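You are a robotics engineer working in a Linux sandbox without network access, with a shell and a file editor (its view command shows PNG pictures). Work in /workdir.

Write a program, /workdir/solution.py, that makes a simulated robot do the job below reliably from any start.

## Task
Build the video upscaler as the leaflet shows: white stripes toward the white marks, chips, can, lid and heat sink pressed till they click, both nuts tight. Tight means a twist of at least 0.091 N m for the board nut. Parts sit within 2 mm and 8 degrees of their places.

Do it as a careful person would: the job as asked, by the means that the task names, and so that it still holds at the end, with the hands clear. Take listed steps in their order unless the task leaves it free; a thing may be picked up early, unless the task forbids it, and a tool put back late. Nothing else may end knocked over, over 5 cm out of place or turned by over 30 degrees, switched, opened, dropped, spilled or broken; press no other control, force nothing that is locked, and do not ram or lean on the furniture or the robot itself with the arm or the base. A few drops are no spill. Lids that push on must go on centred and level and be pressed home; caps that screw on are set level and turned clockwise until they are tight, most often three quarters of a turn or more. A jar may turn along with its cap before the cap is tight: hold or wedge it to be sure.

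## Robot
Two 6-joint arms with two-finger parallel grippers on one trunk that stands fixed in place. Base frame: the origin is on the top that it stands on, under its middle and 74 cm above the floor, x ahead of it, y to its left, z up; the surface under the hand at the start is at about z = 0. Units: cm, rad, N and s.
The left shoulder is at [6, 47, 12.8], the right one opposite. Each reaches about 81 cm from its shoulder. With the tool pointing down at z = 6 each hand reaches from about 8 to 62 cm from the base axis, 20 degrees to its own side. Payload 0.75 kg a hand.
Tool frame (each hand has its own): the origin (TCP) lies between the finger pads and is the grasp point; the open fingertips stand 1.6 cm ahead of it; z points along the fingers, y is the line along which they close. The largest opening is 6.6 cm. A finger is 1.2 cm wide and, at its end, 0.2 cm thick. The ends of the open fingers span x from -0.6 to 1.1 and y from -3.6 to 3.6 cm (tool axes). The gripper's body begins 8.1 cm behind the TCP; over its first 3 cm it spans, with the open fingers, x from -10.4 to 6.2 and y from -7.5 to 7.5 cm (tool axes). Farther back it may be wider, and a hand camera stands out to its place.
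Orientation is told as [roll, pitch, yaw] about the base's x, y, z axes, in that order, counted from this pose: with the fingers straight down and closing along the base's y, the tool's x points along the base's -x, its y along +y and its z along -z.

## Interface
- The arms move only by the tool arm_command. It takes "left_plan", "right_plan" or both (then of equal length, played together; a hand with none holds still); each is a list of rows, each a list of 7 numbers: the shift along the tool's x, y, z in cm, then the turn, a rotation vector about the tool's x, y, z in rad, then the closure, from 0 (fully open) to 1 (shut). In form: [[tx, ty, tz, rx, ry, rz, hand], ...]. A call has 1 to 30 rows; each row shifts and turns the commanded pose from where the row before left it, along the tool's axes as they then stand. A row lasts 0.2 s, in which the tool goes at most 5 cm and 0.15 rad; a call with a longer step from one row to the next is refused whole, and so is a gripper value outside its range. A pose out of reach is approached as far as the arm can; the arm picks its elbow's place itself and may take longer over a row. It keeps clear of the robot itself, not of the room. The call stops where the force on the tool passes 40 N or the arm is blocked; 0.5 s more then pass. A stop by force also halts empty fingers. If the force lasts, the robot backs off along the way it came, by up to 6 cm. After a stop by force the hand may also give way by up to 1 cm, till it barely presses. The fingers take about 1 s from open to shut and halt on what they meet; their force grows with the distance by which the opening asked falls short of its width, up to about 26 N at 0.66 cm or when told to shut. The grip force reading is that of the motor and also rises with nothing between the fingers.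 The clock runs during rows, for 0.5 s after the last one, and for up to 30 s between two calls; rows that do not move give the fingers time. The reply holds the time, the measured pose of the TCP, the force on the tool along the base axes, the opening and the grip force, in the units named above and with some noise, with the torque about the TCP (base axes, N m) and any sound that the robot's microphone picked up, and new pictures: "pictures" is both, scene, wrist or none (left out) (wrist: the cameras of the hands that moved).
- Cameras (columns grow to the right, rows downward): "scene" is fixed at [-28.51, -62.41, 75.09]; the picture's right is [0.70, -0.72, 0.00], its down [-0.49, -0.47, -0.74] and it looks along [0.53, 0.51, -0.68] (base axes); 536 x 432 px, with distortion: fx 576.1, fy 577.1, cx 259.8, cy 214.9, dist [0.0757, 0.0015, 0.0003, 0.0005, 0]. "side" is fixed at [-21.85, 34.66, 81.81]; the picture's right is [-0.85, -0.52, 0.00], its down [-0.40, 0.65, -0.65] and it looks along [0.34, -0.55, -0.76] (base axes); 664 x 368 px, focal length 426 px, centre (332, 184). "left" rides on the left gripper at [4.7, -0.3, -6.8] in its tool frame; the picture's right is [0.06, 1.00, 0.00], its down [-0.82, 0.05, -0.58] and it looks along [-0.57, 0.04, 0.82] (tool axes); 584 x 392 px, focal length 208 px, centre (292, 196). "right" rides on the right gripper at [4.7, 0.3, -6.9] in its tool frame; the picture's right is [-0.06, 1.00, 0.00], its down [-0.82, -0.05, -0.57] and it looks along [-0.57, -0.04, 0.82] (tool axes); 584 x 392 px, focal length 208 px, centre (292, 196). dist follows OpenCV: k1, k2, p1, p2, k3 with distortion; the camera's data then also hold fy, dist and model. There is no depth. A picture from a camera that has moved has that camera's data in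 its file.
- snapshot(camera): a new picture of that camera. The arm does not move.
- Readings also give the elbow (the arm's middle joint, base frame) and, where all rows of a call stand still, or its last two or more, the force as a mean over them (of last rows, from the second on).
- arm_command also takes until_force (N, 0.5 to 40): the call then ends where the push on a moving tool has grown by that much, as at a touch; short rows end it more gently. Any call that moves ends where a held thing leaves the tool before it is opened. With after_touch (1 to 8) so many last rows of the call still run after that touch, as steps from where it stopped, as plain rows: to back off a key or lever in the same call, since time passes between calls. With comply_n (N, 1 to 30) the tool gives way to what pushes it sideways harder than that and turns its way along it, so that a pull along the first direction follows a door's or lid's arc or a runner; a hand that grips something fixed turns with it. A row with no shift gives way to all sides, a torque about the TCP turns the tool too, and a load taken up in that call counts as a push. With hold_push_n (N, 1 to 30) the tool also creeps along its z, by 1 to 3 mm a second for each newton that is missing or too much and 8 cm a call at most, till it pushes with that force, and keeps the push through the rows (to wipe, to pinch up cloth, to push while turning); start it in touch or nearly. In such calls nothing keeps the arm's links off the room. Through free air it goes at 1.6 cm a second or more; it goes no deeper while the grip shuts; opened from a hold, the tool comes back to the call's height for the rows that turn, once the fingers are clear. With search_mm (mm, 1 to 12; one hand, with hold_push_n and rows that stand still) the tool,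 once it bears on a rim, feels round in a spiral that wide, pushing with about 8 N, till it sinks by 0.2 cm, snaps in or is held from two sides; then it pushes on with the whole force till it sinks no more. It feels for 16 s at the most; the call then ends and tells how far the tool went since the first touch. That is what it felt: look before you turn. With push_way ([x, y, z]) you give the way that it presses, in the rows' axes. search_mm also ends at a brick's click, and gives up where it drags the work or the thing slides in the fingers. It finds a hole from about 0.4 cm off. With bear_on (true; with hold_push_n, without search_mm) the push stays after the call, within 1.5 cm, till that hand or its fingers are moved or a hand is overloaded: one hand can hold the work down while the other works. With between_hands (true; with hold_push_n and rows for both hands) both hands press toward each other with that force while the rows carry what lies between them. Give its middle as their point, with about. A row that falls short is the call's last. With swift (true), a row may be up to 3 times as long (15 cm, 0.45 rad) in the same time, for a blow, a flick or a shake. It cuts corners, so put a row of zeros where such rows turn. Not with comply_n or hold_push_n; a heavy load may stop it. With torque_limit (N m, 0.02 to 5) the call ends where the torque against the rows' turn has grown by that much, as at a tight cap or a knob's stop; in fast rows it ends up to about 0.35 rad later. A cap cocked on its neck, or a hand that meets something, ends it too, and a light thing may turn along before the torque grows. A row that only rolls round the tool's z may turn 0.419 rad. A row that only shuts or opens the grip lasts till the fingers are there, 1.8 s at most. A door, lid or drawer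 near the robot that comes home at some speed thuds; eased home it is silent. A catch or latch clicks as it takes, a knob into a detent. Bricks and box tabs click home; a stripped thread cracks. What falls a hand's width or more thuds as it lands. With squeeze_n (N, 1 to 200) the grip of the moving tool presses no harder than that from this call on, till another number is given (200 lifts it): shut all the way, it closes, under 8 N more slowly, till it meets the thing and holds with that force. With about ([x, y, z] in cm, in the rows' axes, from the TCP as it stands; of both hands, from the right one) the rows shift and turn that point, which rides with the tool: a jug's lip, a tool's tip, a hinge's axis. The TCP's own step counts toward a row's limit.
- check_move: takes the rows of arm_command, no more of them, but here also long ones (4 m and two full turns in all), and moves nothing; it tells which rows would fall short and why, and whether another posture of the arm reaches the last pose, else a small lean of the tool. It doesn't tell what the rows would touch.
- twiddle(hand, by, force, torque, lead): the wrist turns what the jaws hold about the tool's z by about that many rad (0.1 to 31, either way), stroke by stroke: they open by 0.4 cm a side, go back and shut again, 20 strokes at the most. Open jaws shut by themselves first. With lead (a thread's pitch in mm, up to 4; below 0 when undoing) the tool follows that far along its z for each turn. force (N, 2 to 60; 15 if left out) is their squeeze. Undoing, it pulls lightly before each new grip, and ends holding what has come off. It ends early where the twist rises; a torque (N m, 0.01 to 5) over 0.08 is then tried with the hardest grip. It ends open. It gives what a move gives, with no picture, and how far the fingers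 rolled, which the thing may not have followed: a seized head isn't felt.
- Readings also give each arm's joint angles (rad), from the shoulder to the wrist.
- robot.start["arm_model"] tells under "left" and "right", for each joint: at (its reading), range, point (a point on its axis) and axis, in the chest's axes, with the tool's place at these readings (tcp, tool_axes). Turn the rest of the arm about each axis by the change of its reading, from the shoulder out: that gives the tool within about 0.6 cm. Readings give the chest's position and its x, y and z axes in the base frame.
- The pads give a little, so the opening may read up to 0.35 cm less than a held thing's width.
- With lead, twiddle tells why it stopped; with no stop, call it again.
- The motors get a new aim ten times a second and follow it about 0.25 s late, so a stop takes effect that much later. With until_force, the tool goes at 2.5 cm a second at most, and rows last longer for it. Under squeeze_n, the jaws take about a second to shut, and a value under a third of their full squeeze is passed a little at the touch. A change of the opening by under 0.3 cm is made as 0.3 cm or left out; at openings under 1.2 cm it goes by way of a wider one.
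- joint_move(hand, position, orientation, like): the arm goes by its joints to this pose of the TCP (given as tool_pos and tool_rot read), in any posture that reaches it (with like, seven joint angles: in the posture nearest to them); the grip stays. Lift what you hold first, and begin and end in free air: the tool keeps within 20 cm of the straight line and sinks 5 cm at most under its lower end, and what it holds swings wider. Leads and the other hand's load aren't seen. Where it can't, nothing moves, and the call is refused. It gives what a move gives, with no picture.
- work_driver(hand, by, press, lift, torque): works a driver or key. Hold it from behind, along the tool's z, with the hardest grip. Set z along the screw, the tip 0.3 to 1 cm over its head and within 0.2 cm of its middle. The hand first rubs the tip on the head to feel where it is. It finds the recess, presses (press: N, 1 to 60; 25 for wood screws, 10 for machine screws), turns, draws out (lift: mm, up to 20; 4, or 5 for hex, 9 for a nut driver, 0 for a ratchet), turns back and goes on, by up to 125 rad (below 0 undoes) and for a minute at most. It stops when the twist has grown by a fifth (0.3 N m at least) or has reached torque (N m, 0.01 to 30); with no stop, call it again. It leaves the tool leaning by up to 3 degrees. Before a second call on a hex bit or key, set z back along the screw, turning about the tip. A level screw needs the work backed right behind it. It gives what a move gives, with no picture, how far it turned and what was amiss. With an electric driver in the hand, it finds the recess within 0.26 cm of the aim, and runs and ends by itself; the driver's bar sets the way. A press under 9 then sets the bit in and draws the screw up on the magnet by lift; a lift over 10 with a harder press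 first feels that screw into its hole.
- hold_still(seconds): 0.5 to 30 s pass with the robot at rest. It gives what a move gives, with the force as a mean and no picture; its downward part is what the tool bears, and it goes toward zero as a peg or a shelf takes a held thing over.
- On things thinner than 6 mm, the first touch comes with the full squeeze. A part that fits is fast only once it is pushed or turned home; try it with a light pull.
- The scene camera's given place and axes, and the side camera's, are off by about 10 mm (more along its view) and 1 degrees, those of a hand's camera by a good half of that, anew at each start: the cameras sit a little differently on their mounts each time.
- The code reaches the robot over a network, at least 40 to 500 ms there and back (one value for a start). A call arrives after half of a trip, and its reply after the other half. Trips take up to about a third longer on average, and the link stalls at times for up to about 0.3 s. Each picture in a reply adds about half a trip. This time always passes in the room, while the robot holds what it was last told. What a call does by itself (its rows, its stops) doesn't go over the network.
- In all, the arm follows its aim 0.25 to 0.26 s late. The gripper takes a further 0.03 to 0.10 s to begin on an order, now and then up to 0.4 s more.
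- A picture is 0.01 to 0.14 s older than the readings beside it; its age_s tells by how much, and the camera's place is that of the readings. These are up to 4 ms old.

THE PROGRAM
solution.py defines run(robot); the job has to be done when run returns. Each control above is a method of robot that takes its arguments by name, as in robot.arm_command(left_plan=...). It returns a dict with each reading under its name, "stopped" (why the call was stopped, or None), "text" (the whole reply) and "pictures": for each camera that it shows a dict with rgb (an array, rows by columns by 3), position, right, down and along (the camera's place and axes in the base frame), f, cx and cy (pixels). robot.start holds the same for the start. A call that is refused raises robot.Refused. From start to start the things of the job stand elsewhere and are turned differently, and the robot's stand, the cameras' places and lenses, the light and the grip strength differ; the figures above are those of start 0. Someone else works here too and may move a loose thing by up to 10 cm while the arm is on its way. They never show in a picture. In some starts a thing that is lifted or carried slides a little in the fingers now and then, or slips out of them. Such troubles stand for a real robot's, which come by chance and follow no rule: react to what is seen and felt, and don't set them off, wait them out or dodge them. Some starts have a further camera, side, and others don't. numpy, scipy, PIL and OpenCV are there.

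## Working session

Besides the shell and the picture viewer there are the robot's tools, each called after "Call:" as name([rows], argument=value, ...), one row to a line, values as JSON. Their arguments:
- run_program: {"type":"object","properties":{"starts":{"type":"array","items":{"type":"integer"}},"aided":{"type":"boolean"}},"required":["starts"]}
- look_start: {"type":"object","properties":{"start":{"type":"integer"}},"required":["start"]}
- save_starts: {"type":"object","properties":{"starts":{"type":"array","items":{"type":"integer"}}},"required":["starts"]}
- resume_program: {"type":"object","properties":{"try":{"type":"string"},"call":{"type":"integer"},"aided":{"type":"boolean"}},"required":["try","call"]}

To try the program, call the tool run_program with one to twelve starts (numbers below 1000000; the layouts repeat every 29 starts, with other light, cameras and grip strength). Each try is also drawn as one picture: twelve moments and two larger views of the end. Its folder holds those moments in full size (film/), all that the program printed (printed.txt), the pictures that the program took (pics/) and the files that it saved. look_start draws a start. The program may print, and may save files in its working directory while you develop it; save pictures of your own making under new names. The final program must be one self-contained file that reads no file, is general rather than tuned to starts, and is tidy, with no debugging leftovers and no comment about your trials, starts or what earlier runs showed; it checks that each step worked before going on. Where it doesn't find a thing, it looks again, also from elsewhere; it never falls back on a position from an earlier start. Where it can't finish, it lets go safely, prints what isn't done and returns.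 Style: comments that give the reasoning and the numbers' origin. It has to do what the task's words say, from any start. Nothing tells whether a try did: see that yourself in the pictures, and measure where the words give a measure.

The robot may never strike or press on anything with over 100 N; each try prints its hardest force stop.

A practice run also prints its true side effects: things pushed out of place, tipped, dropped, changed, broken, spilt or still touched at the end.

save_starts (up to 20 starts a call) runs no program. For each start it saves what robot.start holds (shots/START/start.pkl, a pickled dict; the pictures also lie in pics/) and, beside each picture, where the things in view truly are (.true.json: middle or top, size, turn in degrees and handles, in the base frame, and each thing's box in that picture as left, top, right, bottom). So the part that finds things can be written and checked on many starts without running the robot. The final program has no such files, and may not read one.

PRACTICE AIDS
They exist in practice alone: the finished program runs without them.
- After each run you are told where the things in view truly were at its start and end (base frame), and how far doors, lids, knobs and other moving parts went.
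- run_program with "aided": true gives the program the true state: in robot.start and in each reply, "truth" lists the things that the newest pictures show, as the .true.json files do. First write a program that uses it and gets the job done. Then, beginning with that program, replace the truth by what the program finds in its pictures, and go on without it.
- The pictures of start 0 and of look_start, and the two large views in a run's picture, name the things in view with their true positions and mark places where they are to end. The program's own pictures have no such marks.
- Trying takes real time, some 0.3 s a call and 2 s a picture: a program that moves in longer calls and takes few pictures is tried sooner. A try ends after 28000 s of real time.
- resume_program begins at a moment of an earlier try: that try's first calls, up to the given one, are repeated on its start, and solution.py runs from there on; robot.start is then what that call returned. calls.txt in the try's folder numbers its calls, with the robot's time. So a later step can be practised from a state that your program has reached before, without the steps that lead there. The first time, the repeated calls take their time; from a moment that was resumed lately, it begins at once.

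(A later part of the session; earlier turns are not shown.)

```bash
cd /workdir; cat src/a_geo.py src/b_see.py; cat mk.sh dev/s.sh dev/quiet.py dev/lib.py
```

```text
from dataclasses import dataclass, replace

import cv2
import numpy as np
from scipy.optimize import least_squares
from scipy.spatial.transform import Rotation
from scipy.special import expit

# ------------------------------------------------------------------------------------ geometry
# A pose is a 4 x 4 matrix; a twist is (shift in cm, rotation vector in rad).


def pose(place=(0, 0, 0), turn=(0, 0, 0)):
    m = np.eye(4)
    m[:3, :3] = cv2.Rodrigues(np.array(turn, float))[0]
    m[:3, 3] = place
    return m


def from_twist(v):
    return pose(v[:3], v[3:6])


def to_twist(m):
    return np.r_[m[:3, 3], Rotation.from_matrix(m[:3, :3]).as_rotvec()]


def inverse(m):
    out = np.eye(4)
    out[:3, :3] = m[:3, :3].T
    out[:3, 3] = -m[:3, :3].T @ m[:3, 3]
    return out


def carry(m, points):
    return np.asarray(points, float) @ m[:3, :3].T + m[:3, 3]


def level(x, y, z, yaw=0.0):
    return pose((x, y, z), (0, 0, yaw))


def yaw_of(m):
    return np.arctan2(m[1, 0], m[0, 0])


def shifted(m, by):
    """The pose moved along the base axes."""
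    return pose(by) @ m


def moved(m, twist):
    """The pose moved, and turned on the spot, by a twist along the base axes."""
    out = pose(turn=twist[3:]) @ m
    out[:3, 3] = m[:3, 3] + twist[:3]
    return out


def gap_between(target, now):
    """The twist, along the base axes, that takes one pose to another."""
    turn = Rotation.from_matrix(target[:3, :3] @ now[:3, :3].T).as_rotvec()
    return np.r_[target[:3, 3] - now[:3, 3], turn]


DOWN = pose(turn=(0, np.pi, 0))  # the tool's axes at roll = pitch = yaw = 0


def read_pose(reply, side):
    m = pose(reply[side + "_tool_pos"])
    m[:3, :3] = Rotation.from_euler("xyz", reply[side + "_tool_rot"]).as_matrix() @ DOWN[:3, :3]
    return m


class Chain:
    """Kinematics of one arm, from the robot's own model of it."""

    JOINTS = [0, 1, 3, 4, 5, 6]  # the third of the seven readings is a dummy

    def __init__(self, start, side):
        model, chest = start["arm_model"][side], np.array(start["chest position"])
        self.at = np.array(model["at"])[self.JOINTS]
        self.limits = np.array(model["range"])[self.JOINTS]
        self.points = np.array(model["point"])[self.JOINTS] + chest
        axes = np.array(model["axis"])[self.JOINTS]
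        self.axes = axes / np.linalg.norm(axes, axis=1, keepdims=True)
        self.tool = pose(model["tcp"] + chest)
        self.tool[:3, :3] = Rotation.from_matrix(np.transpose(model["tool_axes"])).as_matrix()

    def links(self, q):
        out = [np.eye(4)]
        for axis, point, angle in zip(self.axes, self.points, q - self.at):
            step = pose(turn=axis * angle)
            step[:3, 3] = point - step[:3, :3] @ point
            out.append(out[-1] @ step)
        return out

    def forward(self, q):
        return self.links(q)[-1] @ self.tool

    def jacobian(self, q):
        links = self.links(q)
        tcp = (links[-1] @ self.tool)[:3, 3]
        axes = np.array([m[:3, :3] @ a for m, a in zip(links, self.axes)])
        points = np.array([carry(m, p) for m, p in zip(links, self.points)])
        return np.r_[np.cross(axes, tcp - points).T, axes.T]

    def solve(self, target, q):
        """The joint angles near q that give the pose, or None where it is out of reach."""
        q = np.array(q, float)
        for _ in range(40):
            step = np.linalg.solve(self.jacobian(q), gap_between(target, self.forward(q)))
            size = np.abs(step).max()
            if size < 1e-6:
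                return q
            q += step * min(1.0, 0.3 / size)
        return None


# -------------------------------------------------------------------------------------- seeing
FOCAL, CENTRE = 207.8, np.array([291.5, 195.5])  # the hand camera, in OpenCV's pixel counting


def project(to_camera, points):
    p = carry(to_camera, points)
    return CENTRE + FOCAL * p[..., :2] / np.maximum(p[..., 2:], 0.5)


def sample(image, pixels):
    pixels = pixels.astype(np.float32)
    return cv2.remap(image, pixels[..., 0], pixels[..., 1], cv2.INTER_CUBIC,
                     borderMode=cv2.BORDER_REPLICATE)


def inside(image, pixels, margin=2):
    size = np.array(image.shape[1::-1])
    return np.all((pixels >= margin) & (pixels < size - 1 - margin), axis=-1)


def peak_offset(a, b, c):
    """Where the parabola through three equally spaced values has its top."""
    return 0.5 * (a - c) / np.minimum(a - 2 * b + c, -1e-9)


def fit_pose(camera, guess, prior, spread, points, pixels, normals, scale):
    """The pose that puts each model point on its line (pixel, normal) in the picture.

    The fit is robust beyond `scale` px, and is held to the pose `prior` by `spread`, one
    standard deviation for each part of the twist. Returns it with the misses in px.
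    """
    view = inverse(camera)

    def misses(v):
        return np.sum((project(view @ prior @ from_twist(v), points) - pixels) * normals, axis=1)

    v = to_twist(inverse(prior) @ guess)
    for _ in range(6):
        miss = misses(v)
        jac = np.array([(misses(v + d) - miss) / 1e-5 for d in np.eye(6) * 1e-5]).T
        weight = 1 / (scale ** 2 + miss ** 2)
        hold = 1 / np.square(spread)
        v = v - np.linalg.solve((jac.T * weight) @ jac + np.diag(hold),
                                (jac.T * weight) @ miss + hold * v)
    return prior @ from_twist(v), misses(v)


def edge(a, b, outward, step=0.1, trim=0.1):
    """Points along a straight edge, each with the edge's way and its outward side (n x 3 x 3)."""
    a, b = np.array(a, float), np.array(b, float)
    length = np.linalg.norm(b - a)
    along, count = (b - a) / length, max(1, int((length - 2 * trim) / step) + 1)
    return np.array([[(a + b) / 2 + s * along, along, outward]
                     for s in (np.arange(count) - (count - 1) / 2) * step])


def outline(corners, z=0.0, step=0.1, trim=0.1):
    """The edges of a level polygon that runs anticlockwise."""
    sides = []
    for a, b in zip(corners, np.roll(corners, -1, axis=0)):
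        outward = np.array([b[1] - a[1], a[0] - b[0], 0]) / np.linalg.norm(b - a)
        sides.append(edge((*a, z), (*b, z), outward, step, trim))
    return np.concatenate(sides)


def box(x0, x1, y0, y1):
    return np.array([(x0, y0), (x1, y0), (x1, y1), (x0, y1)], float)


def ring(x, y, radius, count):
    """A polygon whose sides touch a circle."""
    angles = 2 * np.pi * (np.arange(count) + 0.5) / count
    return [x, y] + radius / np.cos(np.pi / count) * np.c_[np.cos(angles), np.sin(angles)]


def find_edges(channel, to_camera, edges, reach, either=False):
    """For each model edge, the steepest outward fall (or change) of a channel within `reach` px.

    Returns the pixels, the edges' normals in the picture and the slopes found.
    """
    at = project(to_camera, edges[:, 0])
    along, outward = (project(to_camera, edges[:, 0] + 0.01 * edges[:, k]) - at for k in (1, 2))
    along /= np.linalg.norm(along, axis=1, keepdims=True) + 1e-12
    normal = along[:, ::-1] * [1, -1]
    normal *= np.sign(np.sum(normal * outward, axis=1, keepdims=True))
    steps = np.arange(-reach - 1, reach + 1.01, 0.5)
    line = at[:, None] + steps[:, None] * normal[:, None]
    profile = sum(sample(channel, line + k * along[:, None]) for k in (-1, 0, 1)) / 3
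    fall = profile[:, :-2] - profile[:, 2:]
    fall = np.abs(fall) if either else fall
    rows, best = np.arange(len(at)), fall[:, 1:-1].argmax(axis=1) + 1
    a, b, c = (fall[rows, best + k] for k in (-1, 0, 1))
    good = (b >= a) & (b >= c) & inside(channel, at)
    shift = steps[best + 1] + 0.5 * np.clip(peak_offset(a, b, c), -1, 1)
    return at + shift[:, None] * normal, normal, b * good


# The board's frame: origin at the middle of the printed board's top, x away from the white marks.
BOARD_TOP = 1.4  # cm above the bench
BOARD_EDGE = box(-9.2, 9.2, -6.2, 6.2)
# What covers the blue print: three chip sockets, the can's socket, the fence and the header.
BOARD_COVERED = [box(-8.2, -2.3, 3.0, 5.0), box(-8.4, -4.5, -1.0, 1.0), box(-8.4, -4.5, -5.0, -3.0),
                 box(-1.9, 0.7, -4.9, -3.5), box(-1.9, 1.5, -1.6, 1.2), box(6.4, 7.2, -1.3, 1.3)]
# The print's free-standing solder pads: x, y and the number of dots, which stand in a row along y.
PADS = np.array([
    (-8.74, -1.12, 2), (-8.73, 3.26, 1), (-8.22, -1.47, 2), (-8.10, 1.94, 3), (-8.03, 1.40, 1),
    (-7.39, 2.28, 3), (-6.55, -1.45, 2), (-5.42, 1.61, 2), (-4.82, 2.68, 2), (-4.22, -5.67, 1),
    (-4.18, 2.59, 3), (-3.93, -4.28, 3), (-3.88, 1.76, 3), (-3.48, -5.89, 1), (-3.22, 1.86, 2),
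    (-2.71, 2.35, 3), (-2.66, -4.17, 2), (-2.44, -0.27, 2), (-2.21, 5.30, 3), (-2.12, -5.88, 1),
    (-2.04, 2.63, 2), (-1.60, -2.85, 1), (-1.51, 2.71, 3), (-1.01, 2.85, 1), (-0.62, -2.22, 3),
    (0.20, -2.61, 1), (0.34, 5.89, 1), (0.38, 3.55, 3), (0.76, -2.01, 2), (1.24, -3.55, 2),
    (1.27, 4.98, 2), (1.41, -4.63, 2), (1.56, -2.93, 3), (1.73, 2.64, 3), (1.76, 0.16, 2),
    (1.79, -1.57, 2), (2.02, -2.29, 2), (2.12, 1.38, 2), (2.12, -4.47, 3), (2.19, -0.22, 2),
    (2.29, 3.45, 1), (2.37, -2.64, 1), (2.55, 5.89, 1), (2.56, 2.99, 3), (2.79, -4.42, 1),
    (2.95, 2.27, 3), (2.99, -2.44, 2), (3.61, 5.80, 1), (3.83, 2.85, 3), (4.00, 3.69, 2),
    (4.48, -3.58, 3), (5.27, 3.87, 3), (5.28, -1.73, 1), (5.49, -3.31, 1), (5.99, 4.90, 1),
    (6.31, 1.64, 2), (6.32, 2.68, 2), (6.34, -1.84, 2), (6.48, 3.24, 2), (7.00, -3.42, 3),
    (7.13, -1.98, 3), (7.54, -4.56, 3), (7.76, -0.93, 1), (7.83, -0.19, 1), (7.91, -1.86, 3),
    (8.06, 0.72, 2), (8.14, -0.31, 3), (8.39, -3.29, 3), (8.51, -1.65, 3), (8.75, 3.97, 3)])
PAD_POINTS = PADS * [1, 1, 0]
DOT_PITCH, DOT_SIGMA = 0.125, 0.035  # cm; a dot of 0.14 cm is taken as a Gaussian


def blueness(rgb):
    r, g, b = np.moveaxis(rgb.astype(np.float32), -1, 0)
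    return (b - np.maximum(r, g)) / (b + 20)


def find_pads(red, to_camera, reach):
    """Matches a drawing of each pad within `reach` px. Returns the pads found and their pixels."""
    at = project(to_camera, PAD_POINTS)
    slope = np.stack([project(to_camera, PAD_POINTS + d) - at for d in np.eye(3)[:2] * 0.01], -1)
    slope /= 0.01
    found, pixels = [], []
    for k in np.flatnonzero(inside(red, at, reach + 14)):
        count, jac = int(PADS[k, 2]), slope[k]
        blur = DOT_SIGMA ** 2 * jac @ jac.T + 0.7 ** 2 * np.eye(2)
        dots = np.outer((np.arange(count) - (count - 1) / 2) * DOT_PITCH, jac[:, 1])
        w, h = np.minimum(12, np.ceil(np.abs(dots[0]) + 3 * np.sqrt(np.diag(blur)))).astype(int)
        u, v = np.round(at[k]).astype(int)
        grid = np.stack(np.meshgrid(np.arange(u - w, u + w + 1), np.arange(v - h, v + h + 1)), -1)
        d = grid[:, :, None] - at[k] - dots
        drawing = np.exp(-0.5 * np.sum(d @ np.linalg.inv(blur) * d, axis=-1)).sum(axis=-1)
        window = red[v - h - reach:v + h + reach + 1, u - w - reach:u + w + reach + 1]
        score = cv2.matchTemplate(window, drawing.astype(np.float32), cv2.TM_CCOEFF_NORMED)
        j, i = np.unravel_index(score.argmax(), score.shape)
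        if score[j, i] > 0.75 and 0 < min(i, j) and max(i, j) < 2 * reach:
            fine = [peak_offset(*score[j, i - 1:i + 2]), peak_offset(*score[j - 1:j + 2, i])]
            found.append(k)
            pixels.append(at[k] + [i - reach, j - reach] + fine)
    return np.array(found, int), np.reshape(pixels, (-1, 2))


def fit_board(rgb, camera, guess, spread, reaches=(5, 2)):
    """The board's pose from its pads, with the pads that agree on it and their pixels."""
    red, board = rgb[..., 0].astype(np.float32), guess
    for reach in reaches:
        found, pixels = find_pads(red, inverse(camera) @ board, reach)
        if len(found) < 6:
            return guess, found, pixels
        lines = (np.repeat(PAD_POINTS[found], 2, axis=0), np.repeat(pixels, 2, axis=0),
                 np.tile(np.eye(2), (len(found), 1)))
        for scale in (reach / 2, 0.2):
            board, miss = fit_pose(camera, board, guess, spread, *lines, scale)
    good = np.linalg.norm(miss.reshape(-1, 2), axis=1) < 0.6
    return board, found[good], pixels[good]


def bench_grid(middle, half, z, step):
    """Points of a level square, as rows along y by columns along x."""
    ticks = np.arange(-half, half + step / 2, step)
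    x, y = np.meshgrid(middle[0] + ticks, middle[1] + ticks)
    return np.stack([x, y, np.full_like(x, z)], axis=-1)


def draw(shapes, half, step, yaw):
    """A top view of filled polygons (corners, value), turned by yaw, on a grid as bench_grid's."""
    n = int(round(half / step))
    image = np.zeros((2 * n + 1, 2 * n + 1), np.float32)
    turn = level(0, 0, 0, yaw)[:2, :2]
    for corners, value in shapes:
        fixed = np.round((corners @ turn.T / step + n) * 16).astype(np.int32)
        cv2.fillConvexPoly(image, fixed, float(value), shift=4)
    return image


def search_board(rgb, camera, middle, half):
    """The board's pose with no guess but a patch of bench; the camera may be some degrees off."""
    blue, step = blueness(rgb), 0.25
    grid = bench_grid(middle, half + 13, BOARD_TOP, step)
    pixels = project(inverse(camera), grid)
    top = (sample(blue, pixels) > 0.12) * inside(blue, pixels).astype(np.float32)
    # Blue counts for the board where its print is, and against it on the rim and the sockets.
    shapes = [(box(-10.7, 10.7, -7.7, 7.7), -1), (BOARD_EDGE, 1)]
    shapes += [(corners, -1) for corners in BOARD_COVERED]
    tries = []
    for yaw in np.radians(np.arange(0, 360, 4)):
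        score = cv2.matchTemplate(top, draw(shapes, 13, step, yaw), cv2.TM_CCORR)
        j, i = np.unravel_index(score.argmax(), score.shape)
        tries.append((score[j, i], level(*grid[j + 52, i + 52], yaw)))
    rough = max(tries, key=lambda t: t[0])[1]
    edges, spread = outline(BOARD_EDGE, 0, 0.4, 0.6), [2, 2, 1.5, 0.1, 0.1, 0.2]
    fits = []
    for guess in (rough, rough @ level(0, 0, 0, np.pi)):  # only the pads tell the ends apart
        board = guess
        for reach in (12, 6, 3):
            pixels, normals, fall = find_edges(blue, inverse(camera) @ board, edges, reach)
            good = fall > 0.03
            board, _ = fit_pose(camera, board, guess, spread, edges[good, 0], pixels[good],
                                normals[good], reach / 4)
        fits.append(fit_board(rgb, camera, board, spread, (4, 3, 2)))
    return max(fits, key=lambda fit: len(fit[1]))


# dev build: keeps the #DBG lines;  "sh mk.sh final" strips them
if [ "$1" = final ]; then cat src/[a-e]_*.py | grep -v '#DBG' > solution.py; else cat src/[a-e]_*.py "$@" > solution.py; fi
# short view of a run's dbg
for r in "$@"; do echo -n "#### ${r#*_start} "; grep -E '^(==|Trouble|Stopped|Not done|All parts|END|survey|  TRUTH|  nut [0-9h]|Traceback|.*Error|HOOK)|EXTRA.*(thud|crack)' runs/$r/dbg.txt | cut -c1-200 | awk '/^==/{printf "%s ",substr($2,1,2);next}/^  nut h/{printf "h%s t%s] ",$3,$4;next}/^  nut/{gsub(/[][]/," ");printf "[n%s z%s ",$2,$5;next}/^survey/{printf "(%s %s %s) ",$2,$3,$4;next}/^All/{printf "OK ";next}{print}'; done

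import builtins
_out=open('dbg.txt','w')
def print(*a,**k): builtins.print(*a,**k,file=_out,flush=True)
import sys,pickle,time;sys.path.insert(0,'/workdir/dev')
import glob
for _f in sorted(glob.glob('/workdir/src/[a-d]_*.py')): exec(open(_f).read())
from mont import mont
np.set_printoptions(precision=3,suppress=True,linewidth=170)
def zoom(rgb,crop,s=5,gam=.7):
    x0,y0,x1,y1=crop;im=cv2.resize(rgb[y0:y1,x0:x1],None,fx=s,fy=s,interpolation=cv2.INTER_CUBIC)
    im=((im/255.)**gam*255).astype(np.uint8)
    return im,(lambda p:tuple(np.round((np.asarray(p)-[x0-.5,y0-.5])*s-.5).astype(int).tolist()))

KINDS=[LONG_CHIP,FRAME_CHIP,CAN,LID,SINK,OUTPUT,NUT]
class _A: pass
def lview(l,mount,m=2):
    a=_A();a.gap=l['gap'];a.mount=mount
    return View(l['rgb'],l['cam'],behind_fingers(a,l['rgb'].shape,m))
def ortho(l,P,hx,hy,s=100):
    x,y=np.meshgrid(np.arange(-hx,hx,1/s),np.arange(hy,-hy,-1/s))
    o=sample(l['rgb'],project(inverse(l['cam'])@P,np.stack([x,y,0*x],-1)));o=((o/255.)**.7*255).astype(np.uint8)
    for xx in np.arange(-5,5,.5):
        for yy in np.arange(-5,5,.5): cv2.circle(o,(int((xx+hx)*s),int((hy-yy)*s)),1+(xx==0 and yy==0),(255,0,0),-1)
    return o
```

```bash
cd /workdir; awk '/^== board nut/{n++} n>=2' runs/027_start100/dbg.txt | cut -c1-420 | head -80; ls runs/027_start100 runs/027_start100/film
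```

```text
== board nut 891.6
 cand board nut 0.85 [ 19.8 -33.7] -90 | 0.81 [ 20.9 -28.6] -90 | 0.80 [ 20.9 -28.5] -90
 recog 0.85 -97 0.93 [ 20.952 -28.647   1.6  ] -90.0
 recog 0.92 -42 0.91 [ 20.937 -28.639   1.6  ] -90.0
 recog 0.92 -42 0.91 [ 20.937 -28.644   1.608] -90.0
  down 11  (-3 6 136|2) (-9 0 123|3) (-9 0 120|3) (-2 3 106|3) (2 -6 87|3) (2 -3 77|3) (1 2 60|2) (-2 7 47|2) (0 3 38|2) (3 -5 26|2) (1 -3 14|2) (3 -3 2|2) [ 0.  0. -0.]
 pick z 1.61 closing [ 0.028 -0.     0.   ] held [-0.048 -0.017  0.027  0.005 -0.003 -0.   ] 0.87 1.46
  board 28 [-0.006  0.004  0.022 -0.002  0.002  0.001]
  in hand [-0.194 -0.005  0.   ] 0.9 1.39
Trouble: the board nut has slid in the fingers
  TRUTH 918.9 [('upscal', [15.3, -0.1, 1.7], -86.0, 0), ('board ', [11.4, -7.0, 4.5], -83.0, 1), ('board ', [20.2, -6.5, 3.0], -107.0, 0)]
  down 17  (4 5 208|2) (8 2 195|2) (6 -4 182|3) (-5 -8 159|2) (-5 0 141|1) (-5 0 139|2) (-6 2 118|1) (-3 6 104|2) (0 3 94|2) (-2 4 84|1) (2 6 64|2) (3 0 60|2) (3 0 43|2) (2 -6 32|2) (0 -7 18|2) (-1 1 4|2) (-1 1 -2|9) (-1 4 -3|17) [-1.  2. -5.]
  reset [ 0.027 -0.026 -0.011 -0.004 -0.002 -0.002] None
 cand board nut 
 cand board nut 0.84 [ 21.  -28.3] -90 | 0.83 [ 21.  -28.3] -90
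 recog 0.87 -89 0.91 [ 21.007 -28.316   1.6  ] -90.0
 recog 0.92 -43 0.90 [ 21.026 -28.322   1.6  ] -90.0
 recog 0.92 -43 0.90 [ 21.027 -28.318   1.59 ] -90.0
  down 11  (-6 -5 147|1) (-8 -15 119|2) (4 2 113|3) (6 4 101|2) (8 5 84|2) (-4 3 68|2) (-2 8 55|2) (-2 5 47|1) (0 7 37|2) (0 1 22|2) (2 1 10|2) (0 -5 1|1) [-3. -0. -0.]
 pick z 1.59 closing [-0.006 -0.074  0.   ] held [-0.067 -0.011  0.122  0.003  0.     0.   ] 0.86 1.39
  board 30 [ 0.009  0.004  0.016 -0.004  0.002  0.001]
  in hand [-0.001 -0.003  0.   ] 0.89 1.39
   EXTRA 989.1 None stopped in row 1 (right hand): the held thing left the tool; the commanded pose is now the measured one
  down 7  (-12 -8 163|0) (4 -5 161|1) (3 9 160|1) (5 1 138|1) (1 -11 125|0) (2 -14 111|0) (1 -17 94|1) (1 -18 77|1) [14. -3.  2.]
Trouble: the board nut is not in the fingers
  TRUTH 989.9 [('upscal', [15.3, -0.2, 1.7], -86.0, 0), ('board ', [12.7, -0.6, 2.3], -121.0, 137), ('board ', [20.2, -6.6, 3.0], -106.0, 0)]
  reset [-0.031 -0.    -0.117 -0.006  0.    -0.   ] None
 cand board nut 
 cand board nut 0.72 [21.7 -6.6] -90 | 0.50 [13.9 -1.1] -90 | 0.50 [15.6 -7. ] -90 | 0.50 [14.  -0.8] -90 | 0.49 [18.6 -6.9] -90
 recog 0.59 -9 0.26 [13.92  -0.588  3.   ] -90.0
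 recog 0.58 15 0.23 [14.007 -1.154  3.   ] -90.0
 recog 0.48 -0 0.08 [18.519 -6.736  3.   ] -90.0
 cand board nut 0.75 [21.6 -6.5] -90 | 0.52 [14.  -0.8] -90 | 0.49 [15.4 -7. ] -90
 recog 0.60 -42 0.31 [14.275 -0.674  3.   ] -90.0
 recog 0.59 14 0.21 [14.054 -1.261  3.   ] -90.0
 recog 0.61 -2 -0.01 [15.722 -6.841  3.   ] -90.0
Trouble: the board nut is not to be seen
  TRUTH 1052.7 [('upscal', [15.3, -0.2, 1.7], -86.0, 0), ('board ', [12.7, -0.6, 2.3], -121.0, 137), ('board ', [20.2, -6.6, 3.0], -106.0, 0)]
  reset [-0.    -0.041 -0.196 -0.005  0.001 -0.   ] None
 cand board nut 
 cand board nut 0.76 [21.7 -6.6] -90 | 0.53 [14. -1.] -90 | 0.50 [15.7 -7.1] -90 | 0.49 [18.7 -6.9] -90
 recog 0.58 -16 0.06 [13.913 -0.573  3.   ] -90.0
 recog 0.61 17 0.25 [13.972 -1.168  3.   ] -90.0
 recog 0.49 0 0.13 [18.497 -6.701  3.   ] -90.0
 cand board nut 0.76 [21.6 -6.5] -90 | 0.50 [14.  -0.8] -90 | 0.48 [15.4 -7. ] -90
 recog 0.58 -11 0.11 [13.888 -0.571  3.   ] -90.0
 recog 0.60 15 0.25 [13.968 -1.086  3.   ] -90.0
 recog 0.61 0 -0.02 [15.422 -7.101  3.   ] -90.0
Trouble: the board nut is not to be seen
  TRUTH 1115.5 [('upscal', [15.3, -0.2, 1.7], -86.0, 0), ('board ', [12.7, -0.6, 2.3], -121.0, 137), ('board ', [20.2, -6.6, 3.0], -106.0, 0)]
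  reset [-0.02  -0.061 -0.198 -0.007  0.002  0.001] None
 cand board nut 
 cand board nut 0.75 [21.7 -6.6] -90 | 0.53 [13.9 -1. ] -90 | 0.51 [15.6 -7. ] -90 | 0.50 [14.  -0.8] -90
 recog 0.60 -15 0.11 [13.837 -0.602  3.   ] -90.0
 recog 0.59 20 0.29 [13.969 -1.105  3.   ] -90.0
 cand board nut 0.74 [21.5 -6.5] -90 | 0.51 [14.1 -1. ] -90 | 0.50 [14.1 -0.8] -90 | 0.49 [15.5 -7. ] -90 | 0.48 [18.4 -6.7] -90
 recog 0.59 -11 0.04 [13.899 -0.552  3.   ] -90.0
 recog 0.60 14 0.20 [14.004 -1.188  3.   ] -90.0
 recog 0.61 -1 -0.01 [15.854 -7.057  3.   ] -90.0
Trouble: the board nut is not to be seen
  TRUTH 1176.1 [('upscal', [15.3, -0.2, 1.7], -86.0, 0), ('board ', [12.7, -0.6, 2.3], -121.0, 137), ('board ', [20.2, -6.6, 3.0], -106.0, 0)]
  reset [-0.012 -0.03  -0.162 -0.003 -0.002  0.001] None
 cand board nut 
 cand board nut 0.72 [21.7 -6.6] -90 | 0.51 [14.  -0.7] -90 | 0.51 [13.9 -1. ] -90 | 0.50 [15.6 -7. ] -90
 recog 0.58 -12 0.30 [13.798 -0.575  3.   ] -90.0
 recog 0.60 15 0.21 [14.029 -1.205  3.   ] -90.0
 cand board nut 0.75 [21.5 -6.5] -90 | 0.53 [14.  -1.2] -90 | 0.51 [14.  -0.8] -90 | 0.48 [15.4 -7. ] -90 | 0.48 [18.4 -6.8] -90
 recog 0.59 -13 0.29 [13.926 -0.64   3.   ] -90.0
 recog 0.58 17 0.27 [13.952 -1.099  3.   ] -90.0
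 recog 0.61 3 0.09 [15.836 -6.831  3.   ] -90.0
Trouble: the board nut is not to be seen
  TRUTH 1236.6 [('upscal', [15.3, -0.2, 1.7], -86.0, 0), ('board ', [12.7, -0.6, 2.3], -121.0, 137), ('board ', [20.2, -6.6, 3.0], -106.0, 0)]
Stopped: 6 tries have failed
Not done: board nut
END 1240.3
runs/027_start100:
calls.txt
dbg.txt
film
film.png
log.pkl
pics
printed.txt
solution.py

runs/027_start100/film:
00_0s.png
01_51s.png
02_83s.png
03_138s.png
04_215s.png
05_297s.png
06_454s.png
07_595s.png
08_732s.png
09_900s.png
10_1051s.png
11_1240s.png
```

```bash
cd /workdir; awk '/^== board nut/{n++} n>=1' runs/027_start117/dbg.txt | grep -v creep | cut -c1-330 | head -90
```

```text
== board nut 760.0
 cand board nut 0.87 [ 20.6 -33.8] -90 | 0.84 [ 21.2 -28.6] -90
 recog 0.86 -105 0.96 [ 20.595 -33.717   1.6  ] -90.0
 recog 0.91 -28 0.78 [ 20.596 -33.686   1.6  ] -90.0
 recog 0.91 -28 0.78 [ 20.594 -33.701   1.645] -90.0
  down 12  (2 25 161|1) (0 16 144|2) (4 2 124|2) (0 0 115|2) (-1 2 105|2) (-7 6 93|2) (-4 1 83|2) (-5 6 69|2) (2 7 59|2) (-1 -3 43|3) (-2 3 29|2) (3 -4 18|2) (1 3 -1|1) [-0.  1. -4.]
 pick z 1.65 closing [-0.049  0.056  0.004] held [-0.044  0.033  0.032 -0.001 -0.     0.   ] 0.73 1.4
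   EXTRA 785.1 None stopped in row 10 (right hand): the held thing left the tool; the commanded pose is now the measured one
Trouble: stopped in row 10 (right hand): the held thing left the tool; the commanded pose is now the measured one
  TRUTH 786.0 [('upscal', [16.5, 0.4, 1.7], -75.0, 0), ('board ', [20.0, -28.4, 1.0], -96.0, 0), ('board ', [23.7, -16.9, 1.2], 118.0, 42)]
  reset [-0.041 -0.058 -0.114 -0.005  0.001 -0.   ] None
 cand board nut 
 cand board nut 0.84 [ 21.2 -28.6] -90 | 0.61 [ 24.8 -17.4] -90 | 0.52 [18.3 -6.5] -90 | 0.50 [21.2 -5.7] -90 | 0.50 [ 21.2 -28.1] -90
 recog 0.87 -96 0.94 [ 21.141 -28.539   1.6  ] -90.0
 recog 0.92 -42 0.88 [ 21.153 -28.495   1.6  ] -90.0
 recog 0.92 -41 0.88 [ 21.149 -28.518   1.661] -90.0
  down 11  (8 -4 139|3) (-4 -7 119|2) (-4 2 109|1) (-5 8 94|1) (-4 -3 81|2) (-3 -5 68|2) (2 -2 49|1) (5 2 42|2) (6 8 29|2) (2 3 19|2) (-2 2 7|1) (0 0 -4|3) [-0. -5. -4.]
 pick z 1.66 closing [ 0.002  0.048 -0.   ] held [ 0.053  0.022  0.07   0.002 -0.001 -0.   ] 0.74 1.43
  board 30 [ 0.007 -0.011 -0.007  0.001 -0.001 -0.   ]
  in hand [0.005 0.002 0.   ] 0.88 1.43
  down 14  (-1 -15 173|1) (0 1 155|2) (1 -1 150|2) (0 3 148|2) (12 0 135|2) (4 1 128|1) (1 0 122|2) (-6 2 102|1) (-7 -5 92|1) (-3 0 78|1) (1 2 58|1) (-2 -3 44|6) (-2 -3 44|8) (-1 -2 44|12) (-1 -2 44|14) [ 2.  4. -5.]
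   EXTRA 976.3 None stopped in row 6 (right hand): the torque grew by the amount asked; the commanded pose is now the measured one
  nut 16 [23.77  -5.27   4.158] 0.119
  reset [-0.01  -0.03   0.029 -0.002  0.001 -0.006] None
  board 32 [-0.045 -0.    -0.008  0.    -0.003  0.001]
  down 15  (-2 -1 143|0) (-2 3 139|1) (-8 -6 136|0) (-3 -2 121|1) (3 -6 101|0) (5 -5 95|1) (3 -3 88|1) (2 2 60|1) (2 9 60|2) (-1 11 54|1) (-3 5 42|2) (-2 -1 22|2) (0 -5 12|1) (0 2 7|1) (0 2 2|8) (0 2 2|13) [ 3.  0. -1.]
  nut height 0.01 0.119
== board nut 1042.6
 cand board nut 0.84 [ 21.2 -28.6] -90 | 0.55 [ 24.9 -17.4] -90 | 0.50 [ 21.2 -28.1] -90
 recog 0.46 -189 0.84 [ 24.705 -17.345   1.6  ] -90.0
 cand board nut 0.57 [ 24.9 -17.3] -90
 recog 0.40 104 0.21 [ 24.859 -16.97    1.6  ] -90.0
 cand board nut 0.78 [24.  -5.2] -90 | 0.75 [23.9 -4.8] -90 | 0.66 [ 24.8 -17.4] -90 | 0.51 [18.2 -6.3] -90 | 0.50 [21.1 -5.6] -90
 recog 0.58 -189 0.86 [ 24.723 -17.357   1.6  ] -90.0
 recog 0.75 -171 0.94 [ 24.731 -17.316   1.6  ] -90.0
 recog 0.75 -170 0.94 [ 24.728 -17.338   1.657] -90.0
  down 10  (6 -6 134|2) (-1 -6 116|2) (2 -7 103|1) (1 -4 94|2) (-1 3 77|3) (-4 4 75|2) (-3 8 62|2) (-2 -2 49|2) (-2 3 37|2) (-5 -7 20|2) (-2 -8 4|2) [ 1. -0. -2.]
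 pick z 1.66 closing [-0.166 -0.08  -0.001] held [-0.261 -0.115  0.012 -0.001  0.001 -0.   ] 0.88 1.7
  board 14 [-0.003  0.032 -0.001  0.001 -0.002  0.003]
Trouble: the board nut is not in the fingers
  TRUTH 1119.0 [('upscal', [16.5, 0.5, 1.7], -75.0, 0), ('board ', [22.6, -5.0, 3.0], -83.0, 0), ('board ', [3.9, 6.0, 0.6], -120.0, 0)]
  reset [ 0.02  -0.029 -0.162 -0.003 -0.001  0.   ] None
 cand board nut 
 cand board nut 0.48 [24.2 -5.2] -90
 cand board nut 0.78 [24.1 -5.2] -90 | 0.73 [24.  -4.8] -90
Trouble: the board nut is not to be seen
  TRUTH 1169.2 [('upscal', [16.5, 0.5, 1.7], -75.0, 0), ('board ', [22.6, -5.0, 3.0], -83.0, 0), ('board ', [3.9, 6.0, 0.6], -120.0, 0)]
  reset [ 0.03  -0.011 -0.5   -0.012  0.002 -0.   ] None
 cand board nut 
 cand board nut 0.68 [24.3 -5. ] -90
 cand board nut 0.77 [24.1 -5.2] -90 | 0.75 [24.  -4.8] -90 | 0.48 [ 2.8 -9.8] -90
 recog 0.29 -60 0.37 [ 2.788 -9.629  1.6  ] -90.0
Trouble: the board nut is not to be seen
  TRUTH 1224.2 [('upscal', [16.5, 0.5, 1.7], -75.0, 0), ('board ', [22.6, -5.0, 3.0], -83.0, 0), ('board ', [3.9, 6.0, 0.6], -120.0, 0)]
  reset [-0.    -0.09  -0.176 -0.007 -0.001 -0.001] None
 cand board nut 
 cand board nut 0.54 [24.2 -5.2] -90
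 cand board nut 0.79 [24.1 -5.2] -90 | 0.71 [24.  -4.8] -90 | 0.49 [ 2.8 -9.8] -90
 recog 0.29 -59 0.40 [ 2.789 -9.606  1.6  ] -90.0
Trouble: the board nut is not to be seen
  TRUTH 1279.0 [('upscal', [16.5, 0.5, 1.7], -75.0, 0), ('board ', [22.6, -5.0, 3.0], -83.0, 0), ('board ', [3.9, 6.0, 0.6], -120.0, 0)]
  reset [-0.01  -0.04  -0.155 -0.005  0.    -0.   ] None
 cand board nut 
 cand board nut 0.60 [24.2 -5.1] -90
 cand board nut 0.78 [24.1 -5.1] -90 | 0.72 [24.  -4.9] -90
Trouble: the board nut is not to be seen
  TRUTH 1329.5 [('upscal', [16.5, 0.5, 1.7], -75.0, 0), ('board ', [22.6, -5.0, 3.0], -83.0, 0), ('board ', [3.9, 6.0, 0.6], -120.0, 0)]
  reset [ 0.019  0.059 -0.447 -0.009  0.    -0.   ] None
 cand board nut 
 cand board nut 0.68 [24.2 -5. ] -90
 cand board nut 0.79 [24.1 -5.2] -90 | 0.74 [24.  -4.8] -90
Trouble: the board nut is not to be seen
  TRUTH 1380.3 [('upscal', [16.5, 0.5, 1.7], -75.0, 0), ('board ', [22.6, -5.0, 3.0], -83.0, 0), ('board ', [3.9, 6.0, 0.6], -120.0, 0)]
Stopped: 6 tries have failed
Stopped: a pose is out of reach
Not done: board nut
END 1380.3
```

View /workdir/runs/027_start117/film.png

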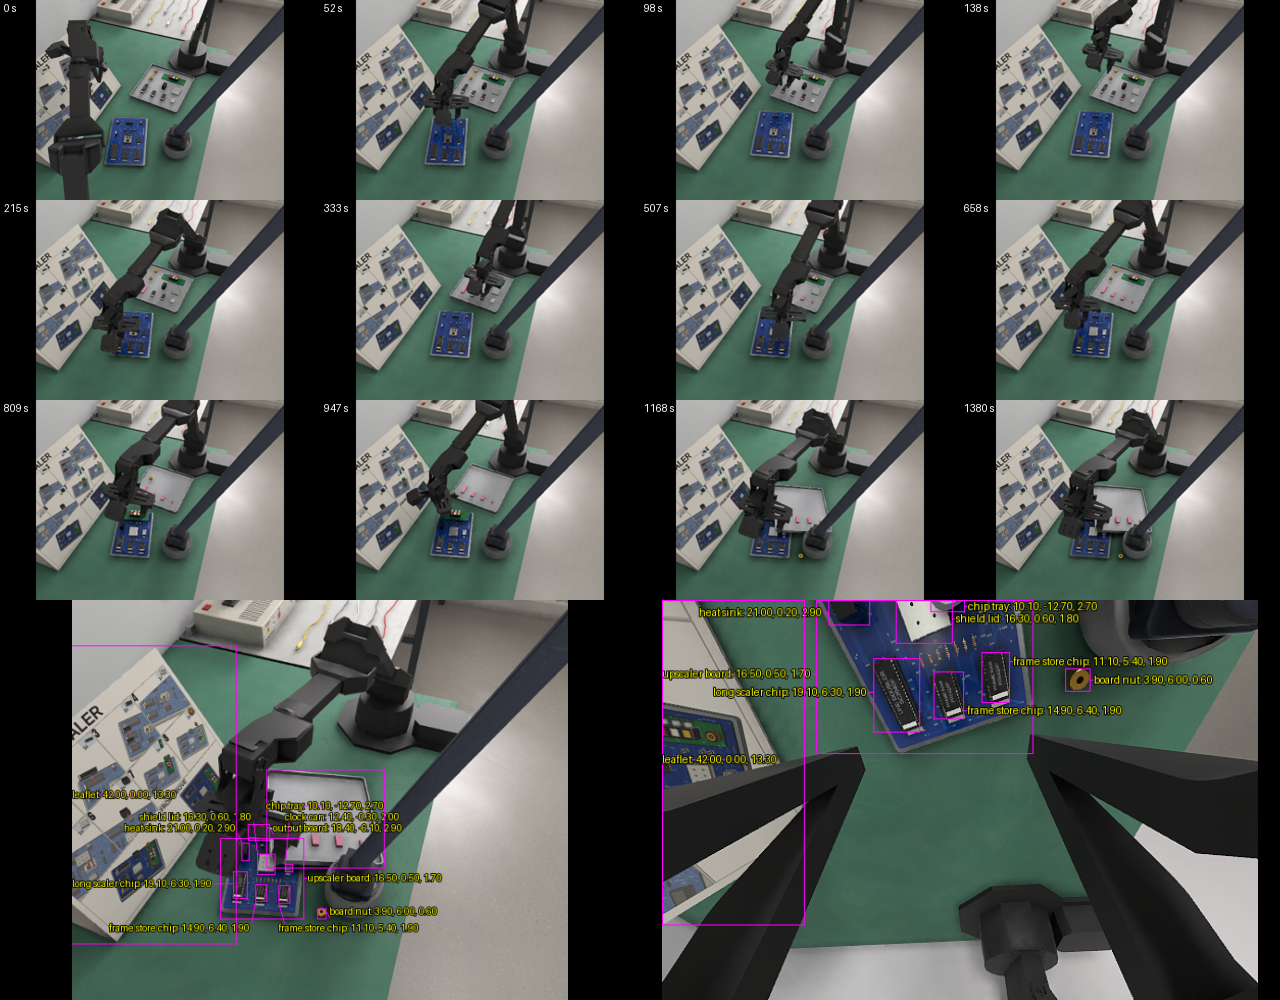

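```bash
cd /workdir; for r in $(ls runs | grep -E '^02[0-7]'); do awk -v r=$r '/^== /{p=$2" "$3} /held thing left/&&/EXTRA/{print r, p, $2, "LEFT"} /slid in the fingers/{print r,p,"slid"}' runs/$r/dbg.txt 2>/dev/null; done; ls runs | grep -E '^02[0-7]' | wc -l
```

```text
024_start101 board nut slid
024_start106 board nut slid
024_start111 long scaler slid
025_start100 frame store slid
025_start100 board nut 1082.7 LEFT
025_start102 board nut slid
025_start103 board nut 1256.7 LEFT
025_start116 heat sink slid
025_start117 board nut slid
026_start103  1378.4 LEFT
027_start100 board nut slid
027_start100 board nut 989.1 LEFT
027_start117 long scaler slid
027_start117 frame store slid
027_start117 board nut 785.1 LEFT
027_start120 clock can slid
027_start121 frame store slid
027_start121 frame store slid
027_start121 board nut slid
027_start121 board nut slid
027_start121 board nut 1446.1 LEFT
45
```

```bash
cd /workdir; awk '/^== board nut/{n++} n>=2' runs/027_start121/dbg.txt | cut -c1-330 | head -150
```

```text
== board nut 1004.6
 cand board nut 0.89 [ 18.9 -26.3] -90 | 0.88 [ 19.3 -31.5] -90 | 0.85 [ 18.9 -26.3] -90 | 0.52 [ 11.2 -23.6] -90 | 0.49 [ 11.3 -23.9] -90
 recog 0.91 -52 0.91 [ 19.303 -31.484   1.6  ] -90.0
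 recog 0.90 -39 0.87 [ 19.277 -31.46    1.6  ] -90.0
 recog 0.90 -38 0.87 [ 19.277 -31.477   1.635] -90.0
  down 10  (7 0 140|2) (6 6 125|2) (-6 9 114|2) (-17 2 103|2) (-1 -3 86|2) (-1 -6 75|2) (0 4 54|3) (2 -11 48|1) (1 -6 46|2) (-2 2 25|2) (0 4 5|1) [-6. -1. -0.]
 pick z 1.64 closing [-0.012 -0.013  0.   ] held [-0.    -0.025 -0.028  0.003 -0.006 -0.   ] 0.94 1.38
  board 31 [-0.017  0.004  0.001 -0.002  0.004  0.002]
  in hand [ 0.052 -0.004  0.   ] 0.92 1.38
Trouble: the board nut has slid in the fingers
  TRUTH 1037.6 [('upscal', [17.0, 1.7, 1.7], -91.0, 0), ('board ', [21.3, -5.1, 3.0], -109.0, 0), ('board ', [12.4, -5.0, 4.4], -92.0, 3)]
  down 16  (-5 26 209|2) (-4 7 184|1) (5 -1 173|1) (4 -3 164|1) (0 -5 149|2) (-3 0 139|2) (-6 -2 119|3) (-3 0 109|2) (5 -4 96|2) (8 -8 86|3) (7 -7 74|1) (-8 1 61|2) (-7 4 47|2) (2 0 35|2) (2 -1 26|2) (4 0 13|2) (3 4 8|14) [ 0. -2.  3.]
  reset [ 0.02   0.002  0.012  0.    -0.002 -0.   ] None
 cand board nut 
 cand board nut 0.89 [ 19.2 -31.3] -90
 recog 0.93 -42 0.90 [ 19.233 -31.296   1.6  ] -90.0
 recog 0.90 -36 0.95 [ 19.234 -31.305   1.6  ] -90.0
 recog 0.90 -36 0.95 [ 19.234 -31.298   1.586] -90.0
  down 11  (1 2 137|2) (-4 2 129|2) (-5 2 121|1) (0 -2 107|3) (-1 -2 96|2) (0 -4 81|2) (-3 -6 66|3) (-6 -1 58|2) (-1 4 46|2) (5 9 31|4) (2 9 18|2) (1 3 4|3) [ 3. -4. -2.]
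 pick z 1.59 closing [ 0.007 -0.12   0.004] held [-0.009 -0.031  0.081  0.003  0.003  0.   ] 0.92 1.38
  board 35 [ 0.007  0.001  0.018 -0.003  0.003 -0.001]
  in hand [0.084 0.    0.   ] 0.93 1.38
Trouble: the board nut has slid in the fingers
  TRUTH 1115.0 [('upscal', [17.0, 1.7, 1.7], -91.0, 0), ('board ', [21.3, -5.1, 3.0], -109.0, 0), ('board ', [12.4, -5.1, 4.6], -91.0, 2)]
  down 18  (14 -1 207|1) (1 -4 182|2) (-4 2 162|2) (-6 9 154|1) (-4 -7 140|3) (-3 -6 138|2) (-4 0 129|2) (-7 -6 104|3) (1 -8 91|2) (3 -2 83|2) (2 1 69|2) (3 7 55|2) (1 4 42|2) (2 3 33|1) (0 -1 23|2) (-10 -5 9|2) (-11 5 0|5) (-11 6 -1|11) (-7 6 -5|18) [ -6.  -2. -11.]
  reset [ 0.001 -0.011  0.04  -0.    -0.    -0.   ] None
 cand board nut 
 cand board nut 0.89 [ 19.5 -31.2] -90
 recog 0.92 -47 0.92 [ 19.443 -31.271   1.6  ] -90.0
 recog 0.91 -35 0.97 [ 19.445 -31.285   1.6  ] -90.0
 recog 0.91 -35 0.97 [ 19.445 -31.275   1.579] -90.0
  down 12  (1 10 154|2) (-3 -6 138|2) (-3 1 129|2) (3 1 117|3) (4 -2 92|2) (2 6 90|3) (-2 3 74|2) (-5 9 54|2) (-7 8 45|2) (-9 -10 30|1) (9 -14 19|2) (8 -12 6|3) (5 -5 -18|2) [ 1.  3. -7.]
 pick z 1.58 closing [-0.01  -0.087  0.006] held [-0.087 -0.03   0.271 -0.001  0.004 -0.   ] 0.93 1.38
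  board 31 [-0.001 -0.003  0.02  -0.001  0.003 -0.   ]
  in hand [-0.002  0.003  0.   ] 0.93 1.38
  down 12  (-2 -7 198|2) (-1 -2 176|2) (1 -3 166|1) (-1 -4 155|2) (2 -15 119|0) (2 -16 114|0) (-1 -16 81|-1) (0 -9 71|0) (1 -4 53|4) (1 -3 53|5) (1 -3 53|7) (1 -3 53|10) (1 -3 53|11) [16. -3.  4.]
   EXTRA 1352.3 None stopped in row 8 (right hand): the torque grew by the amount asked; the commanded pose is now the measured one
  creep 35 1.12 0.051 0.025 1.38
  creep 35 1.0 0.075 0.025 1.38
  creep 35 0.88 0.102 0.025 1.41
  creep 35 0.77 0.154 0.025 1.41
  creep 35 0.64 0.093 0.025 1.44
  creep 35 0.52 0.09 0.025 1.47
   EXTRA 1400.7 None stopped in row 2 (right hand): the torque grew by the amount asked; the commanded pose is now the measured one
  creep 35 2.28 0.105 0.025 1.41
  creep 35 2.17 0.13 0.025 1.44
  creep 35 2.03 0.001 0.025 1.44
  creep 35 1.91 -0.013 0.025 1.38
   EXTRA 1430.2 None stopped in row 3 (right hand): the torque grew by the amount asked; the commanded pose is now the measured one
  creep 35 1.63 0.043 0.025 1.02
  creep 35 1.51 0.023 0.025 0.87
   EXTRA 1446.1 None stopped in row 3 (right hand): the held thing left the tool; the commanded pose is now the measured one
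  creep 35 0.96 -0.029 0.025 0.0
  creep 35 0.84 -0.006 0.025 0.0
Trouble: the board nut is not in the fingers
  TRUTH 1468.0 [('upscal', [17.6, 2.8, 1.7], -98.0, 0), ('board ', [21.0, -4.6, 3.0], -116.0, 0), ('board ', [12.3, -3.4, 3.0], -121.0, 0)]
  reset [ 0.001 -0.032 -0.132 -0.005  0.001  0.   ] None
  board 2 [0. 0. 0. 0. 0. 0.]
find_board 33 [18.8    2.25   1.39   0.007 -0.001 -1.726]
  board 33 [ 0.02  -0.06   0.009 -0.002  0.003  0.004]
  down 20  (2 10 161|0) (-2 -2 144|-1) (-2 6 139|1) (-4 -7 139|-0) (-4 -8 139|-0) (-3 -9 139|1) (0 1 138|1) (0 6 135|1) (0 14 128|2) (-1 14 115|2) (-1 2 98|1) (1 0 89|2) (-2 -5 78|2) (0 -2 62|1) (2 -4 43|2) (0 0 31|1) (0 5 26|2) (-1 1 16|2) (1 -5 4|4) (1 -5 3|10) (1 -5 3|12) [-10.   1.  -0.]
  down 28  (-5 -16 236|-3) (3 -4 281|-2) (8 10 323|-1) (-4 5 309|-0) (-3 8 304|1) (-3 13 302|1) (-1 20 297|2) (-3 16 284|1) (-2 13 272|2) (4 4 258|2) (5 1 245|1) (5 -7 227|2) (5 -6 225|1) (-1 -5 214|2) (1 3 201|1) (-1 0 196|2) (-1 0 181|3) (-2 1 167|2) (-2 -4 159|2) (-4 -4 131|1) (-4 3 123|2) (-2 2 114|1) (-2 2 96|2) (-2 -1 86|3
   EXTRA 1551.0 None stopped in row 2 (right hand): the torque grew by the amount asked; the commanded pose is now the measured one
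  creep 36 1.06 -0.022 0.027 1.44
  creep 36 0.94 -0.021 0.027 1.38
   EXTRA 1566.3 None stopped in row 3 (right hand): the torque grew by the amount asked; the commanded pose is now the measured one
  creep 36 0.76 0.071 0.027 1.38
  creep 36 0.64 0.085 0.027 1.41
  creep 36 0.52 0.028 0.027 1.35
  creep 36 0.39 0.017 0.027 1.17
   EXTRA 1596.0 None stopped in row 2 (right hand): the torque grew by the amount asked; the commanded pose is now the measured one
  creep 36 0.09 -0.015 0.027 0.0
Trouble: the board nut is not in the fingers
  TRUTH 1611.8 [('upscal', [17.6, 3.5, 1.7], -100.0, 0), ('board ', [20.7, -4.0, 3.0], -118.0, 0), ('board ', [12.0, -2.5, 3.0], -121.0, 0)]
  reset [ 0.039 -0.002 -0.2   -0.004 -0.     0.   ] None
  board 4 [0. 0. 0. 0. 0. 0.]
find_board 23 [18.942  3.341  1.406 -0.005  0.009 -1.78 ]
  board 33 [ 0.024 -0.043 -0.013 -0.002  0.002  0.001]
  down 22  (3 3 147|-1) (-1 2 148|-0) (-15 -10 147|-1) (-15 -9 148|-1) (-9 -9 148|-1) (-9 -6 148|-0) (1 -3 146|1) (2 3 146|1) (9 13 147|1) (7 23 143|3) (11 11 125|2) (-9 7 112|1) (-7 6 105|2) (-9 -8 86|1) (-7 -10 79|2) (1 -5 58|0) (2 1 49|1) (3 6 47|2) (1 8 41|2) (2 5 26|3) (3 6 9|2) (2 4 4|2) (2 4 3|12) [-18.   4.  -5.]
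  down 29  (4 -32 255|-3) (3 -6 324|-1) (4 6 334|-1) (3 -3 322|-0) (5 1 301|-0) (3 11 296|-1) (5 24 295|2) (0 31 290|2) (-3 16 266|1) (-5 14 252|1) (-2 3 230|1) (-5 -11 212|1) (-6 -8 211|1) (-4 -5 208|2) (-4 -3 207|1) (-2 2 201|1) (-3 9 200|1) (4 11 189|2) (4 0 168|2) (4 -5 156|2) (2 -7 140|2) (6 -3 126|2) (4 -7 116|2) (2 4 97|2
   EXTRA 1698.9 None stopped in row 2 (right hand): the torque grew by the amount asked; the commanded pose is now the measured one
  creep 36 1.05 0.009 0.027 1.38
  creep 36 0.94 0.118 0.027 1.41
  creep 36 0.82 0.107 0.027 1.41
  creep 36 0.7 0.093 0.027 1.44
  creep 36 0.58 0.097 0.027 1.47
  creep 36 0.45 0.002 0.027 1.41
  nut 0 [12.932 -2.618  4.362] 0.107
  reset [-0.036 -0.118  0.07  -0.007  0.    -0.017] None
  board 32 [-0.004 -0.029 -0.014 -0.001  0.002  0.002]
  down 13  (-7 -9 127|-0) (5 -16 103|0) (5 -5 97|1) (6 15 82|2) (12 4 74|1) (0 4 70|1) (-1 1 58|1) (-9 3 50|3) (-11 1 32|1) (-9 -7 17|2) (-4 -5 5|7) (-4 -5 4|13) (-5 -4 5|12) (-5 -4 5|12) [-6.  2. -3.]
  nut height 0.06 0.107
All parts are fitted.
END 1783.5
```

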